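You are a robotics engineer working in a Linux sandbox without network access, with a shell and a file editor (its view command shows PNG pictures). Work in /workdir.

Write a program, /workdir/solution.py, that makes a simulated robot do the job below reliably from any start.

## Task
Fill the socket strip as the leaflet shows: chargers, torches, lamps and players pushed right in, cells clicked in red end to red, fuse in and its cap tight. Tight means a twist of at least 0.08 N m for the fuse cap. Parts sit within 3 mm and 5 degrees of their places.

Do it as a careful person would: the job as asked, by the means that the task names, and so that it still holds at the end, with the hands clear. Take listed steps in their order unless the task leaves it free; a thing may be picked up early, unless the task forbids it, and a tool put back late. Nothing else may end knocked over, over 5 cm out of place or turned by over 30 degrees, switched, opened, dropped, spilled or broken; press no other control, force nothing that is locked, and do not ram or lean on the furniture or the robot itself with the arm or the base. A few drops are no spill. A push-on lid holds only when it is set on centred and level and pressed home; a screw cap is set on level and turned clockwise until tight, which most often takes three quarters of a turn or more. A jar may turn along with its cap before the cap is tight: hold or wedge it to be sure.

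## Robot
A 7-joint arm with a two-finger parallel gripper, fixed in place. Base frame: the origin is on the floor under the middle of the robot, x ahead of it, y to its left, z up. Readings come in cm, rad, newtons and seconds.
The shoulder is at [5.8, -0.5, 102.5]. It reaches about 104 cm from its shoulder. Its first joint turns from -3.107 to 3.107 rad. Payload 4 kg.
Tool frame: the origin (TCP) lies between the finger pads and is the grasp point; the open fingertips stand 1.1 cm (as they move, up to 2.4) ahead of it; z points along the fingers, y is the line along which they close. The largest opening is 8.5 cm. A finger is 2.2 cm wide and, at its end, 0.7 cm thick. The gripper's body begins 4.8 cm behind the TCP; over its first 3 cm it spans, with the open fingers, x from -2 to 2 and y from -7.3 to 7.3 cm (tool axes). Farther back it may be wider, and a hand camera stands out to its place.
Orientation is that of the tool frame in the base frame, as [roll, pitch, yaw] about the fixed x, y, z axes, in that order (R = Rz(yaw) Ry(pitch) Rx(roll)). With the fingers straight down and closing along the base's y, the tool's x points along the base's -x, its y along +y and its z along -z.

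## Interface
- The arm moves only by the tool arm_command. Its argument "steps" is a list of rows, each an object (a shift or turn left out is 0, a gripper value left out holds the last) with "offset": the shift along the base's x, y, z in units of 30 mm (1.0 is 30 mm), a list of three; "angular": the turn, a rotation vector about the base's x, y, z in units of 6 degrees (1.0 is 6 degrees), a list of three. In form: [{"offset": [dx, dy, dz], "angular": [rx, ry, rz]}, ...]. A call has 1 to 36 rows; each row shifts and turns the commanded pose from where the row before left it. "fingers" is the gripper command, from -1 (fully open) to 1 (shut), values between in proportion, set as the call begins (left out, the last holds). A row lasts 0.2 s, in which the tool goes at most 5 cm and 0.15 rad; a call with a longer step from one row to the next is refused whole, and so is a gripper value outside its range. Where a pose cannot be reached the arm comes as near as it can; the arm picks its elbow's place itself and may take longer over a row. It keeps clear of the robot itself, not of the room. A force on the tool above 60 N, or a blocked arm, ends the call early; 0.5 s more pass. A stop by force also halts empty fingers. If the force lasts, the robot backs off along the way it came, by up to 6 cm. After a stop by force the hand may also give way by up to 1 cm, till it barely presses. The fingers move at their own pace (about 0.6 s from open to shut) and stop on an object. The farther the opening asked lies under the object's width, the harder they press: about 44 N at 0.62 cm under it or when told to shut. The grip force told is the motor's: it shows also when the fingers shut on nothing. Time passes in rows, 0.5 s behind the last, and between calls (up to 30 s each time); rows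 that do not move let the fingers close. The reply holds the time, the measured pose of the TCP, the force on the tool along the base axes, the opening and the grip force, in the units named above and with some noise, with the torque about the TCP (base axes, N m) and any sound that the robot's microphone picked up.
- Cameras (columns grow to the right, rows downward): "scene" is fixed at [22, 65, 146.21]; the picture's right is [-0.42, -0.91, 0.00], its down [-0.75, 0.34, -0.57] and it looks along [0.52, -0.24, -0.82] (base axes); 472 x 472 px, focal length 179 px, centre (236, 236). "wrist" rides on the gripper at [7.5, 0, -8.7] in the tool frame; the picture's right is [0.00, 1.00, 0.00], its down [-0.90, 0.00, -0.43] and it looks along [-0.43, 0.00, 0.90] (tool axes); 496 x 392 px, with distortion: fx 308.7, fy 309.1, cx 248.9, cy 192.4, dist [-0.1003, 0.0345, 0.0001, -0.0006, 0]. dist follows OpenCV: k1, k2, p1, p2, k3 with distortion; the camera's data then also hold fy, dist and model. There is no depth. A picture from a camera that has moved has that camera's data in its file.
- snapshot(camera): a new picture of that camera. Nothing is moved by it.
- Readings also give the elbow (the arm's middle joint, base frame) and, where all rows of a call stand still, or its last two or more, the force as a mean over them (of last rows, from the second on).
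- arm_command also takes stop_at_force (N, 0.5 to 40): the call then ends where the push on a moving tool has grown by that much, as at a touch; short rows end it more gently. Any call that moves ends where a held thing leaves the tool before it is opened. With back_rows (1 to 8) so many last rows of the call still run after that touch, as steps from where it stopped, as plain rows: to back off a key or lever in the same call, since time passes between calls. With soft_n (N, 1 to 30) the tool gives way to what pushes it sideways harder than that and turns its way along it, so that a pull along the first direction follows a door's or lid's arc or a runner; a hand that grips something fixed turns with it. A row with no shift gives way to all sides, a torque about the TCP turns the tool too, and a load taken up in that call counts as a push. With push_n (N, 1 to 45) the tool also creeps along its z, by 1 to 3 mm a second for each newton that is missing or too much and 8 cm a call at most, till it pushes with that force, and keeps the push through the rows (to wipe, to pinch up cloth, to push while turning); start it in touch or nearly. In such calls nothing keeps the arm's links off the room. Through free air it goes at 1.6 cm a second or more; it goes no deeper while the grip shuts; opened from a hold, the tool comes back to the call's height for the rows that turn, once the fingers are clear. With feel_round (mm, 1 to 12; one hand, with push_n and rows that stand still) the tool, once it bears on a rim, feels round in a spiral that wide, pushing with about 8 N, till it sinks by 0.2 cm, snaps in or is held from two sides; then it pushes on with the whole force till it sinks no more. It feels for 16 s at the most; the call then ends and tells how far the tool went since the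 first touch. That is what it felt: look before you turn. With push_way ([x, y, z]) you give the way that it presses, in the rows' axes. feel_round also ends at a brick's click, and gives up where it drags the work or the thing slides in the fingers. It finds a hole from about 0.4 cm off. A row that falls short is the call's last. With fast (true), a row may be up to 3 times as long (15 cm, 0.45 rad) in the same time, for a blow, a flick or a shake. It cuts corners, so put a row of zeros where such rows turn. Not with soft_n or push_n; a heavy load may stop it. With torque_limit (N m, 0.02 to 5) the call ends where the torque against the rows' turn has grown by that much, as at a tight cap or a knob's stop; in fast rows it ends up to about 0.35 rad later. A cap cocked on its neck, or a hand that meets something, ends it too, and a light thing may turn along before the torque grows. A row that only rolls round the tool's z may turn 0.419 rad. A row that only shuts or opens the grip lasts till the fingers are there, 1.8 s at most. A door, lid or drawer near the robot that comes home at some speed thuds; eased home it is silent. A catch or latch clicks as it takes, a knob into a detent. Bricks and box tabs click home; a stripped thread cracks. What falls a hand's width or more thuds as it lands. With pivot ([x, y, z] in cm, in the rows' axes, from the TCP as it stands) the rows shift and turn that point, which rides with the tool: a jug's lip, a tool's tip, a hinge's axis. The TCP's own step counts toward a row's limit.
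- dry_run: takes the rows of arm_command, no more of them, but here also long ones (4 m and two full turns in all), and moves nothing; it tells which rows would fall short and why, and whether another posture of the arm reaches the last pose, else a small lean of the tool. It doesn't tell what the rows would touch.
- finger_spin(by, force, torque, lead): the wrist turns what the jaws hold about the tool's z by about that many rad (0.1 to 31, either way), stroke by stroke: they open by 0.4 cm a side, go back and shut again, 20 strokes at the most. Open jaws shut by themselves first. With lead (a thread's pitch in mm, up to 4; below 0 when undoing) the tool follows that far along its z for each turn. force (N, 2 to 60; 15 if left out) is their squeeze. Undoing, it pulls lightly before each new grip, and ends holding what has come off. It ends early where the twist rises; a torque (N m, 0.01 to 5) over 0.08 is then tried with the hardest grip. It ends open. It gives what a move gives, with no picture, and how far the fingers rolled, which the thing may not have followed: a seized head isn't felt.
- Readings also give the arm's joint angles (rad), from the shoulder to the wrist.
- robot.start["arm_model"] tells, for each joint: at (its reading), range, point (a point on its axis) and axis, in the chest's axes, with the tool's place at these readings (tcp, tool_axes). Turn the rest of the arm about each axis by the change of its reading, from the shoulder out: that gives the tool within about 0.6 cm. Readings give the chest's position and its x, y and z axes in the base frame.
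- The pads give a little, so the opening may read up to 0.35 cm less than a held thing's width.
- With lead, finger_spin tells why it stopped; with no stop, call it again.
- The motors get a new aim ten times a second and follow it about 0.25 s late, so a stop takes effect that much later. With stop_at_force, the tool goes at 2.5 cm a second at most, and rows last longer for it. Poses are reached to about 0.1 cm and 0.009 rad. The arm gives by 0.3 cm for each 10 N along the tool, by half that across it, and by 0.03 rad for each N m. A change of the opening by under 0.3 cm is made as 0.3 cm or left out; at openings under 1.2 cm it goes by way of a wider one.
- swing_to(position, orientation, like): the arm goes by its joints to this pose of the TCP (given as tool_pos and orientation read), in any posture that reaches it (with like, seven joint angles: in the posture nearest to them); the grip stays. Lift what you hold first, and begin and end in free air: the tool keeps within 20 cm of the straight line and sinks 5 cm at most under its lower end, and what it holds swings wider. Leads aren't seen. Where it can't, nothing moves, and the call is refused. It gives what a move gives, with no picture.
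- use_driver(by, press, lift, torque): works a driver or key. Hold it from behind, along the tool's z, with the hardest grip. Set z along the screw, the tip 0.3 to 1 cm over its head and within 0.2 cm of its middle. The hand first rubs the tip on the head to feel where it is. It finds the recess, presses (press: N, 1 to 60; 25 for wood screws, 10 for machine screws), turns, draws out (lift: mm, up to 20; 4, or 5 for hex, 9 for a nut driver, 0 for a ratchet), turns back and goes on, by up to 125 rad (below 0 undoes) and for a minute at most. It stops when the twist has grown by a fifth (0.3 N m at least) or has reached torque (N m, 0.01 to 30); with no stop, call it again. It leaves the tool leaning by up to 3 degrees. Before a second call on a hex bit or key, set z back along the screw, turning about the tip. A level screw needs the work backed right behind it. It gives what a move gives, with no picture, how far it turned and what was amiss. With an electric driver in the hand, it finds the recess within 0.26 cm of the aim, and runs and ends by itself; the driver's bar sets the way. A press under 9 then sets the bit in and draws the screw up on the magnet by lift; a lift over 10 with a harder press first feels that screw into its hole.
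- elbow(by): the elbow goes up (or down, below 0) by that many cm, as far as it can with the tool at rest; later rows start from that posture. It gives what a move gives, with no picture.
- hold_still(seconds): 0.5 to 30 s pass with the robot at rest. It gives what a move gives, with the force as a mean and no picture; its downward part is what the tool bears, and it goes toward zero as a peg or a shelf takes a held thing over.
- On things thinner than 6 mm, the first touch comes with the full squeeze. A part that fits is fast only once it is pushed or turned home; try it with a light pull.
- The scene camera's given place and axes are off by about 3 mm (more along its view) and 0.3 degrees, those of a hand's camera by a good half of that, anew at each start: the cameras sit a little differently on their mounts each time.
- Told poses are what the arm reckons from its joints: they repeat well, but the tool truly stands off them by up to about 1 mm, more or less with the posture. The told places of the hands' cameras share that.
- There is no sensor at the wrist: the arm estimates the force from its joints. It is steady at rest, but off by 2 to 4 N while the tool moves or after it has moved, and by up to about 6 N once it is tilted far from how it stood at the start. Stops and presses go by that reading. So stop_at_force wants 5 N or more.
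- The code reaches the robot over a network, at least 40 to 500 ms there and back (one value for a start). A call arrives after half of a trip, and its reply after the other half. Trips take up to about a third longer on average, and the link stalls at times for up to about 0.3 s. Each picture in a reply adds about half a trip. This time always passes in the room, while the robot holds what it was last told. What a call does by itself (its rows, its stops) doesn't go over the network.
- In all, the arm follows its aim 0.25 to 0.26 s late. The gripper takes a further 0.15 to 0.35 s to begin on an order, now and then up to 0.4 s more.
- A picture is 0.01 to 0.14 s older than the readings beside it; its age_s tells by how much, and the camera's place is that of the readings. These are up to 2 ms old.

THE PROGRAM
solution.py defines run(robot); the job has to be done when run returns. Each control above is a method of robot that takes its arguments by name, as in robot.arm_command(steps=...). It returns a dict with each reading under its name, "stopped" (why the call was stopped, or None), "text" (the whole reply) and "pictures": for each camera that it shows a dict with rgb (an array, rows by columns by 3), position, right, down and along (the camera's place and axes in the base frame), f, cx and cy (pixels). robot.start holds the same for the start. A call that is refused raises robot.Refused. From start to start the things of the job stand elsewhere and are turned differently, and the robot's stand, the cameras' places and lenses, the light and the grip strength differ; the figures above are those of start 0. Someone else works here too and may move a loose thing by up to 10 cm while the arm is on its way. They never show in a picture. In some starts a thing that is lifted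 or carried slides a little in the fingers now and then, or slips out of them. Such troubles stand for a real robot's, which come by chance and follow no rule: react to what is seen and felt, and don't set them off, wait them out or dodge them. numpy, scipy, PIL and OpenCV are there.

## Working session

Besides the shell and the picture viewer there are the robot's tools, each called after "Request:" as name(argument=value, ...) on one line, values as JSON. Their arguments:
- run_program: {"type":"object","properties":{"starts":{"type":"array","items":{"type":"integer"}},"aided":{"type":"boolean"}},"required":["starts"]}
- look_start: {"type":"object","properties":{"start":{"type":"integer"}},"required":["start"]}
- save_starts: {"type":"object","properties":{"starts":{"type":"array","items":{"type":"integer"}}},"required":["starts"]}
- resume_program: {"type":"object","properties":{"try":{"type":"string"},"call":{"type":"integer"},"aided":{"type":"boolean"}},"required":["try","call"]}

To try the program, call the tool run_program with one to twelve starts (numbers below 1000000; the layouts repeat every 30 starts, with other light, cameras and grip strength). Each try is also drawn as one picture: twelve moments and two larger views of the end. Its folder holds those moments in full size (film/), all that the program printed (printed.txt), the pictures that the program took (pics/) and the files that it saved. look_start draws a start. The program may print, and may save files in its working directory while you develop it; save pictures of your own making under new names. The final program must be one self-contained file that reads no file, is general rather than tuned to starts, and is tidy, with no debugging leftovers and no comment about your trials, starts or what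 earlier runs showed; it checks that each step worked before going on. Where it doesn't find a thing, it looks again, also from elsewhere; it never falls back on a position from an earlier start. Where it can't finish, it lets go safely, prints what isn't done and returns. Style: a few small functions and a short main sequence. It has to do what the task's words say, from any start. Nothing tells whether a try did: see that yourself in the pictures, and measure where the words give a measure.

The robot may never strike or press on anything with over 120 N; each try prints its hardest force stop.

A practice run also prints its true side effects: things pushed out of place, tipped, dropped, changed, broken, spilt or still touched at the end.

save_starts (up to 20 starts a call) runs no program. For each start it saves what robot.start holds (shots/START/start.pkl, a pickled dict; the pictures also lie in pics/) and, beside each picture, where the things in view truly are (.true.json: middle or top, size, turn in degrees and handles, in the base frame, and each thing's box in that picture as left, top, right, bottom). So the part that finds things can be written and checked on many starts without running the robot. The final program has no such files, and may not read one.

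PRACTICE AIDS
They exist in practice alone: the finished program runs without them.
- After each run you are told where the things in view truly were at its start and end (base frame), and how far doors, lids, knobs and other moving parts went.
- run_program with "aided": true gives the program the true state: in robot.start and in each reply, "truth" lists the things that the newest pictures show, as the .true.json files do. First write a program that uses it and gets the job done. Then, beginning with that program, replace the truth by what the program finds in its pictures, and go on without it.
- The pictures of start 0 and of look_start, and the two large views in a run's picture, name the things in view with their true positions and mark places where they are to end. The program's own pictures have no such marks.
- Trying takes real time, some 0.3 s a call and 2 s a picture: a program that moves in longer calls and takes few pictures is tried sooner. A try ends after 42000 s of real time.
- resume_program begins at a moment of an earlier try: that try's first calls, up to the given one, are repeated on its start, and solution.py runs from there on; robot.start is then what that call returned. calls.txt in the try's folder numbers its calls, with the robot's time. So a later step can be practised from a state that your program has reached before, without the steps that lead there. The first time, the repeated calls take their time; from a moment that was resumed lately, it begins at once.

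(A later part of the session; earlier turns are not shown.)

```bash
cd /workdir && wc -l src/*
```

```text
  193 src/a_geometry.py
  111 src/b_things.py
   70 src/bb_kinds.py
  298 src/c_vision.py
   67 src/cb_bench.py
  143 src/d_arm.py
  177 src/e_plan.py
  314 src/f_work.py
 1373 total
```

```bash
cd /workdir && cat src/a_geometry* src/b_things* src/bb_kinds*
```

```text
"""Fill a socket strip as its leaflet shows. Lengths are in cm; poses are 4x4 matrices."""
from contextlib import suppress
from functools import cached_property, lru_cache
from itertools import product

import cv2
import numpy as np
from scipy.ndimage import maximum_filter1d
from scipy.spatial import ConvexHull
from scipy.spatial.transform import Rotation

# ---------------------------------------------------------------- geometry

X, Y, Z = np.eye(3)
DEG = np.pi / 180


def unit(v):
    return v / np.maximum(np.linalg.norm(v, axis=-1, keepdims=True), 1e-9)


def turn(vector):
    return Rotation.from_rotvec(vector).as_matrix()


def turn_vector(rotation):
    return Rotation.from_matrix(rotation).as_rotvec()


def pose(position=(0, 0, 0), rotation=np.eye(3)):
    """One pose, or a stack of poses."""
    position, rotation = np.asarray(position, float), np.asarray(rotation)
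    out = np.zeros(np.broadcast_shapes(position.shape[:-1], rotation.shape[:-2]) + (4, 4))
    out[..., :3, :3], out[..., :3, 3], out[..., 3, 3] = rotation, position, 1
    return out


def spun(axis, degrees):
    return pose(rotation=turn(np.multiply.outer(np.asarray(degrees) * DEG, axis)))


def inverse(p):
    return np.linalg.inv(p)


def apply(p, points):
    """The points moved by a pose, or by each pose of a stack."""
    points = np.asarray(points)
    return points @ np.swapaxes(p[..., :3, :3], -1, -2) + (p[..., :3, 3] if points.ndim == 1 else p[..., None, :3, 3])


def nudged(poses, centre, change):
    """The poses shifted by change[:3] and turned by change[3:] about their own point 'centre'."""
    rotation = turn(change[..., 3:].reshape(-1, 3)).reshape(change.shape[:-1] + (3, 3)) @ poses[..., :3, :3]
    return pose(poses[..., :3, 3] + (poses[..., :3, :3] - rotation) @ centre + change[..., :3], rotation)


def swing_angle(a, b):
    """The angle in degrees between the orientations of poses."""
    return np.degrees(np.arccos(np.clip(((a[..., :3, :3] * b[..., :3, :3]).sum((-1, -2)) - 1) / 2, -1, 1)))


def raised(p, height):
    return pose(Z * height) @ p


def angle(a, b):
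    return np.degrees(np.arccos(np.clip(unit(a) @ unit(b), -1, 1)))


def sphere(count):
    z = 1 - (2 * np.arange(count) + 1) / count
    around = np.arange(count) * np.pi * (3 - 5 ** 0.5)
    return np.column_stack([np.sqrt(1 - z * z) * np.cos(around), np.sqrt(1 - z * z) * np.sin(around), z])


def spread(weights, count):
    """Indices drawn evenly in proportion to the weights, and where in its share each draw fell."""
    ends = np.cumsum(weights)
    marks = (np.arange(count) + 0.5) / count * ends[-1]
    index = np.searchsorted(ends, marks)
    return index, (ends[index] - marks) / weights[index]


def box(x, y, size_x, size_y, z0, z1, rounding=0.0):
    signs = np.array(list(product((-1, 1), repeat=3)))
    half = np.array([size_x, size_y, z1 - z0]) / 2 - rounding
    steps = np.arange(4 if rounding else 1) * 30 * DEG
    octant = np.array([[np.cos(a) * np.cos(b), np.sin(a) * np.cos(b), np.sin(b)] for a in steps for b in steps])
    return (signs[:, None] * (half + rounding * octant)).reshape(-1, 3) + [x, y, (z0 + z1) / 2]


def rod(*rings, x=0.0, y=0.0):
    """A body of revolution through rings of (radius, height)."""
    around = np.arange(20) * 18 * DEG
    return np.array([[x + r * np.cos(a), y + r * np.sin(a), z] for r, z in rings for a in around])


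def mark(x, y, size_x, size_y, z):
    return box(x, y, size_x, size_y, z - 0.05, z + 0.005)


class Shape:
    """A thing made of convex solids, each given as (colour, corner points)."""

    def __init__(self, *solids):
        self.solids = solids
        self.hulls = [ConvexHull(points) for _, points in solids]
        planes = [np.unique(hull.equations.round(4), axis=0) for hull in self.hulls]
        self.planes = np.vstack(planes).astype(np.float32)
        self.first = np.cumsum([0] + [len(p) for p in planes[:-1]])
        self.corners = np.vstack([hull.points[hull.vertices] for hull in self.hulls])
        self.middle = (self.corners.min(0) + self.corners.max(0)) / 2
        self.radius = np.linalg.norm(self.corners - self.middle, axis=1).max()

    def distance(self, points):
        """How far the points lie outside the shape at least; negative inside."""
        heights = self.planes[:, :3] @ np.float32(points).T + self.planes[:, 3:]
        return np.maximum.reduceat(heights, self.first).min(0)

    def hides(self, points, eye):
        """Whether the shape stands between each point and the eye."""
        start = self.planes[:, :3] @ np.float32(points).T + self.planes[:, 3:]
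        end = self.planes[:, :3] @ np.float32(eye)[:, None] + self.planes[:, 3:]
        crossing = start / (start - end + np.float32(1e-9))
        enter = np.maximum.reduceat(np.where(start > 0, np.where(end > 0, 1, crossing), 0), self.first)
        leave = np.minimum.reduceat(np.where(end > 0, np.where(start > 0, 0, crossing), 1), self.first)
        return (enter < leave).any(0)

    @lru_cache(maxsize=None)
    def surface(self, spacing):
        """Points all over the outside, about this far apart."""
        rows = []
        for hull in self.hulls:
            for a, b, c in hull.points[hull.simplices]:
                count = int(1.4 * max(np.linalg.norm(side) for side in (b - a, c - a, c - b)) / spacing) + 1
                i, j = np.triu_indices(count + 1)
                rows.append(a + (np.outer(i, b - a) + np.outer(count - j, c - a)) / count)
        points = np.vstack([self.corners, *rows])
        points = points[np.unique(np.round(points / spacing), axis=0, return_index=True)[1]]
        return points[self.distance(points) > -0.02]

    @cached_property
    def edges(self):
        """Points along all edges: place, direction, the normals on both sides, the solid's number."""
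        rows = []
        for number, hull in enumerate(self.hulls):
            face, corner = np.nonzero(hull.neighbors > np.arange(len(hull.neighbors))[:, None])
            a, b = (hull.points[hull.simplices[face, (corner + k) % 3]] for k in (1, 2))
            left, right = hull.equations[face, :3], hull.equations[hull.neighbors[face, corner], :3]
            length = np.linalg.norm(b - a, axis=1) * ((left * right).sum(1) < 0.999)
            i, share = spread(length, int(length.sum() / np.clip(hull.area / 200, 0.15, 0.6)))
            rows.append((a[i] + (b - a)[i] * share[:, None], unit(b - a)[i], left[i], right[i], np.full(len(i), number)))
        columns = [np.concatenate(c) for c in zip(*rows)]
        outside = self.distance(columns[0] + 0.02 * unit(columns[2] + columns[3])) > 0
        return [c[outside] for c in columns]

    @cached_property
    def skin(self):
        """Points on the outer faces, denser on small solids: place, normal, the solid's number."""
        rng, rows = np.random.default_rng(0), []
        for number, hull in enumerate(self.hulls):
            corners = hull.points[hull.simplices]
            area = np.linalg.norm(np.cross(corners[:, 1] - corners[:, 0], corners[:, 2] - corners[:, 0]), axis=1)
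            i, _ = spread(area, int(20 * hull.area ** 0.6) + 10)
            shares = rng.dirichlet([1.5] * 3, len(i))
            rows.append(((corners[i] * shares[..., None]).sum(1), hull.equations[i, :3], np.full(len(i), number)))
        columns = [np.concatenate(c) for c in zip(*rows)]
        outside = self.distance(columns[0] + 0.002 * columns[1]) > 0
        return [c[outside] for c in columns]

    def outline(self, eye):
        """The edge points seen from the eye: place, direction, outward side, the solid's number."""
        points, along, left, right, number = self.edges
        sight = unit(eye - points)
        front_left, front_right = (sight * left).sum(1) > 0, (sight * right).sum(1) > 0
        sharp = (left * right).sum(1) < 0.5
        i = np.flatnonzero((front_left != front_right) | (front_left & sharp))
        bulge = unit(left[i] + right[i])
        seen = ~self.hides(points[i] + 0.02 * bulge, eye)
        i, bulge = i[seen], bulge[seen]
        side = unit(np.cross(along[i], sight[i]))
        side *= np.where((side * bulge).sum(1) < 0, -1, 1)[:, None]
        return points[i], along[i], side, number[i]

    def faces(self, eye):
        """The skin points seen from the eye: place, how squarely it is seen, the solid's number."""
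        points, normals, number = self.skin
        facing = (unit(eye - points) * normals).sum(1)
        i = np.flatnonzero(facing > 0.05)
        i = i[~self.hides(points[i] + 0.002 * normals[i], eye)]
        return points[i], facing[i], number[i]


# ---------------------------------------------------------------- the things of the job
# Bench frame: x along the strip from its fuse end, y away from the robot, z up from the table top.

STRIP_Y, STRIP_TOP = 9.5, 4.0
SOCKET_X = -13.43 + 8.2 * np.arange(5)
HOLDER_X, NECK_TOP = -22.33, 4.57
RAIL_TOP, TRAY_TOP, RACK_TOP, SHELF_Y = 3.0, 0.75, 1.6, -8.5
SLOT_X = -28.61 + 5.0 * np.arange(6)
CUP_X, CRADLES = 24.36, ((9.35, -6.25), (9.4, -10.75), (17.85, -6.35), (17.85, -10.6))
TABLE_HEIGHT, TABLE_FRONT, WALL_X, LEAFLET_Y, NEIGHBOURS_X = 73.0, -16.5, -42.0, 16.5, 39.5
CHARGER_TOP, BAY_FLOOR, PLUG, PLUG_SHOWING, PITCH = 3.6, 2.75, 1.2, 0.3, 0.15
CHARGER_ORDER = ("black", "teal", "white", "purple", "grey")
PORTS = {"black": ("red", "green"), "white": ("blue", "yellow"), "grey": ("pink", "orange")}
PORT_X, BAY_Y = (-1.4, 1.4), (-1.5, 1.5)
PINS = ((1.18, 0.0, 0.8, 0.4, 2.3), (-1.04, 1.11, 0.4, 0.64, 1.8), (-1.04, -1.11, 0.4, 0.64, 1.8))


def pins():
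    return [("brass", box(x, y, sx, sy, -length, 0)) for x, y, sx, sy, length in PINS]


def usb_charger(colour):
    marks = [("hole", mark(x, 0, 0.56, 1.35, CHARGER_TOP)) for x in PORT_X]
    marks += [(c, mark(x, -1.56, 1.42, 0.74, CHARGER_TOP)) for x, c in zip(PORT_X, PORTS[colour])]
    return Shape((colour, box(0, 0, 5.2, 4.8, 0, CHARGER_TOP, 0.4)), *marks, *pins())


def cell_charger(colour):
    solids = [(colour, box(0, 0, 6.8, 5.2, 0, BAY_FLOOR, 0.25)), ("steel", mark(2.0, 0, 1.05, 0.22, BAY_FLOOR)),
              ("steel", mark(-2.0, 0, 0.85, 0.22, BAY_FLOOR))]
    for y in BAY_Y:
        solids += [(colour, box(x, y, 0.49, 1.55, BAY_FLOOR - 0.2, 3.98)) for x in (-2.81, 2.81)]
        solids += [(colour, box(x, y + side, 0.6, 0.28, BAY_FLOOR - 0.2, 3.53)) for x in (-1.9, 1.9) for side in (-0.9, 0.9)]
        solids += [("red", mark(2.81, y, 0.5, 1.56, 4.0))]
    return Shape(*solids, *pins())


def gadget(*solids):
    return Shape(*solids, ("steel", box(0, 0, 0.45, 1.2, -PLUG, 0)))


def torch(colour):
    return gadget((colour, box(0, 0, 1.15, 2.0, 0, 4.25, 0.2)), (colour, rod((0.72, 4.2), (1.03, 4.85), (1.05, 5.7))),
                  ("steel", rod((0.88, 5.65), (0.88, 5.705))))


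def lamp(colour):
    return gadget((colour, box(0, 0, 1.2, 2.0, 0, 3.2, 0.2)), ("white", box(0, 0, 1.0, 1.8, 2.8, 6.9, 0.37)))


def player(colour):
    wheel = apply(pose([0, 0, 1.39]) @ spun(Y, 90), rod((0.7, -0.615), (0.7, 0.615)))
    return gadget((colour, box(0, 0, 1.2, 2.5, 0, 5.3, 0.35)), ("hole", box(0, 0, 1.22, 1.6, 2.87, 4.7)), ("steel", wheel))


def strip():
    solids = [("white", box(1.96, STRIP_Y, 43.78, 6.4, -0.5, STRIP_TOP, 0.5)),
              ("white", box(-22.5, STRIP_Y, 5.15, 6.4, -0.5, 3.1, 0.5))]
    for colour, rings in (("black", ((1.2, 3.1), (1.2, 3.95))), ("brass", ((0.72, 3.9), (0.72, NECK_TOP))),
                          ("hole", ((0.345, 4.5), (0.345, NECK_TOP + 0.005)))):
        solids.append((colour, rod(*rings, x=HOLDER_X, y=STRIP_Y)))
    for x0, colour in zip(SOCKET_X, CHARGER_ORDER):
        solids += [("hole", mark(x0 + x, STRIP_Y + y, sx + 0.11, sy + 0.11, STRIP_TOP)) for x, y, sx, sy, _ in PINS]
        solids.append((colour, mark(x0, STRIP_Y - 2.25, 2.55, 0.83, STRIP_TOP)))
    return Shape(*solids)


def stands():
    solids = [box(0, 0, 52, 6, 0, 0.5), box(0, 2, 52, 0.66, 0.5, RAIL_TOP), box(0, -2, 52, 0.66, 0.5, RAIL_TOP),
              box(-15.95, SHELF_Y, 30.3, 4, 0, RACK_TOP), box(17.75, SHELF_Y, 24.6, 8, 0, TRAY_TOP),
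              rod((0.9, TRAY_TOP), (0.9, 1.67), x=CUP_X, y=SHELF_Y)]
    solids += [box(x + end, y + side, 0.6, 0.4, TRAY_TOP, 1.6)
               for (x, y), end, side in product(CRADLES, (-1.85, 1.85), (-0.85, 0.85))]
    return Shape(*[("wood", points) for points in solids])


STRIP, STANDS = strip(), stands()
STRIP_MARKS = Shape(*[solid for solid in STRIP.solids if solid[0] != "white"])
FUSE = Shape(("brown", rod((0.3, 0.5), (0.3, 2.0))), ("steel", rod((0.31, 0), (0.31, 0.5))),
             ("steel", rod((0.31, 2.0), (0.31, 2.5))))
CAP = Shape(("black", rod((1.32, 0), (1.3, 1.9), (1.12, 2.17))), ("hole", rod((0.8, -0.005), (0.8, 0.05))))
CELL = Shape(("white", rod((0.72, -2.42), (0.72, 1.2))), ("red", rod((0.72, 1.2), (0.72, 2.44))))
SHAPES = {"black": usb_charger("black"), "white": usb_charger("white"), "grey": usb_charger("grey"),
          "teal": cell_charger("teal"), "purple": cell_charger("purple"), "red": torch("red"), "yellow": torch("yellow"),
          "green": lamp("green"), "orange": lamp("orange"), "blue": player("blue"), "pink": player("pink")}


def finger_reach(width):
    """How far the fingertips stand ahead of the TCP."""
    return np.sqrt(32.5 - (width / 2 - 0.52) ** 2) - 3.25


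@lru_cache(maxsize=None)
def fingers(width):
    tip, inner, solids = finger_reach(width), width / 2, []
    for side in (-1, 1):
        def link(half, *outline):
            return "black", np.array([[x, side * y, z] for x in (-half, half) for y, z in outline])
        solids += [link(1.1, (inner, tip), (inner + 0.68, tip), (inner, tip - 3.8), (inner + 0.68, tip - 3.8)),
                   link(0.8, (inner + 0.6, tip - 0.4), (inner + 1.2, tip - 1.0), (inner + 1.6, tip - 3.8), (inner + 0.6, tip - 3.8)),
                   link(1.8, (inner + 0.2, tip - 4.1), (inner + 1.6, tip - 3.8), (inner + 3.1, tip - 4.7),
                        (max(inner + 3.3, 5.4), -5.2), (max(inner + 2, 6.4), -7.5), (5.0, -9.5), (0.5, -9.5))]
    return Shape(*solids)


PALM = Shape(("black", box(0, 0, 4.2, 8.8, -9.0, -4.8)))
WRIST = Shape(*PALM.solids, ("black", rod((3.8, -8.2), (3.9, -14.0))),
              ("white", rod((4.7, -14.0), (4.9, -36.0))), ("black", box(1.9, 0, 15.8, 3.8, -13.5, -7.9)),
              ("white", box(4.2, 0, 8.4, 9.4, -19.0, -13.5)))
CAMERA = pose([7.5, 0, -8.7]) @ spun(Y, -25.53) @ spun(Z, 90)


SAME, FLIPPED, ROUND = spun(Z, [0]), spun(Z, [0, 180]), spun(Z, np.arange(0, 360, 15))
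UPRIGHT, OVERTURNED, ON_X, ON_Y = np.eye(4), spun(X, 180), spun(Y, 90), spun(X, 90)
ACROSS_X, ACROSS_Y, LENGTHWISE = spun(Z, 90), np.eye(4), spun(X, 90)


class Kind:
    """A sort of part.

    twins: the turns that leave it alike. rests: the ways that it may be found. lying: the ways that it may be put
    on the table. seats: where the stands hold it. pinches: (closing direction, height on the part, how far the
    fingertips reach past that, how far the pads may be off to the side, cost). lean: how far the hand may lean
    when it puts the part in. push: the force that clicks it in, if any.
    """

    def __init__(self, shape, colour, twins, rests, lying, seats, pinches, lean, push=0):
        self.shape, self.colour, self.twins, self.pinches, self.lean, self.push = shape, colour, twins, pinches, lean, push
        self.rests, self.lying = (np.array([raised(p, -apply(p, shape.corners)[:, 2].min()) for p in ways])
                                  for ways in (rests, lying))
        self.seats = np.reshape(seats, (-1, 4, 4))
        body = next(points for own, points in shape.solids if own == colour)
        self.anchor, self.size = (body.min(0) + body.max(0)) / 2, np.median(np.ptp(body, axis=0))

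    @cached_property
    def grasps(self):
        """The tool's poses in the part's frame, the part's width between the pads, and the costs."""
        points, rows = self.shape.surface(0.3), []
        turns = (spun(Y, np.arange(0, 360, 10))[:, None] @ FLIPPED).reshape(-1, 4, 4)
        for (closing, height, bite, slide, cost), deep, aside in product(self.pinches, (1, 0.55, 0.2), (0, -1, 1)):
            for tips in raised(closing, height) @ turns @ pose([aside * slide, 0, deep * bite]):
                x, y, z = apply(inverse(tips), points).T
                firm, width = (round(2 * abs(y[(abs(x) < 1.1 + rim) & (z < rim)]).max(initial=0), 1) for rim in (-0.15, 0.15))
                if width < min(firm + 0.12, 7.7) and z[abs(x) < 2.6].min() > -4.2 - finger_reach(width):
                    rows.append((tips @ pose(-Z * finger_reach(width)), width, cost + 3 * (1 - deep) + 0.7 * abs(aside)))
        return [np.array(column) for column in zip(*rows)]

    def levelled(self, at):
        """The same pose; a round part is turned about its axis so that its y lies level."""
        if self.twins is not ROUND:
            return at
        axis = at[:3, 2]
        side = unit(np.cross(Z if abs(axis[2]) < 0.98 else -X, axis))
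        return pose(at[:3, 3], np.column_stack([np.cross(side, axis), side, axis]))


def charger_kind(colour):
    sides, middle = [ON_X, ON_Y, inverse(ON_X), inverse(ON_Y)], 1.8 if colour in PORTS else 1.5
    rails = [pose([x, 0, RAIL_TOP]) @ spun(Z, yaw) @ pose([-0.17, 0, 0])
             for x in np.arange(-20, 21, 5) for yaw in (0, 90, 180, 270)]
    pinches = [(ACROSS_Y, middle, 1.0, 1.0, 0), (ACROSS_X, middle, 1.0, 1.0, 0.5)]
    return Kind(SHAPES[colour], colour, SAME, [UPRIGHT] * 3 + [OVERTURNED] + sides, sides, rails, pinches, 25, 44)


def gadget_kind(colour):
    shape = SHAPES[colour]
    top, slots = shape.corners[:, 2].max(), [pose([x, SHELF_Y, 1.9]) for x in SLOT_X]
    pinches = [(ACROSS_Y, 3.0, 1.0, 0.65, 0), (ACROSS_Y, top - 1.0, 1.0, 0.65, 1.5), (ACROSS_X, 3.0, 1.0, 0.65, 1.5),
               (ACROSS_X, top - 0.8, 1.0, 0.65, 3), (LENGTHWISE, (top - PLUG) / 2, 0.8, 0.4, 4)]
    return Kind(shape, colour, FLIPPED, [UPRIGHT, ON_X, ON_X, ON_Y], [ON_X], slots, pinches, 52, 32)


KINDS = {colour: charger_kind(colour) for colour in CHARGER_ORDER}
KINDS |= {colour: gadget_kind(colour) for pair in PORTS.values() for colour in pair}
KINDS["cell"] = Kind(CELL, "red", ROUND, [ON_X], [ON_X],
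                     [pose([x, y, 1.87]) @ way for x, y in CRADLES for way in (ON_X, inverse(ON_X))],
                     [(ACROSS_Y, 0, 0.36, 0.3, 0), (LENGTHWISE, 0, 0.5, 0.3, 6)], 25, 32)
KINDS["cap"] = Kind(CAP, "black", ROUND, [UPRIGHT, ON_X], [UPRIGHT, ON_X], [], [(ACROSS_Y, 1.3, 0.7, 0.5, 0)], 25)
KINDS["fuse"] = Kind(FUSE, "steel", ROUND, [UPRIGHT, ON_X], [ON_X], [pose([CUP_X, SHELF_Y, 0.8])],
                     [(ACROSS_Y, 2.0, 0.45, 0.75, 0)], 52)
```

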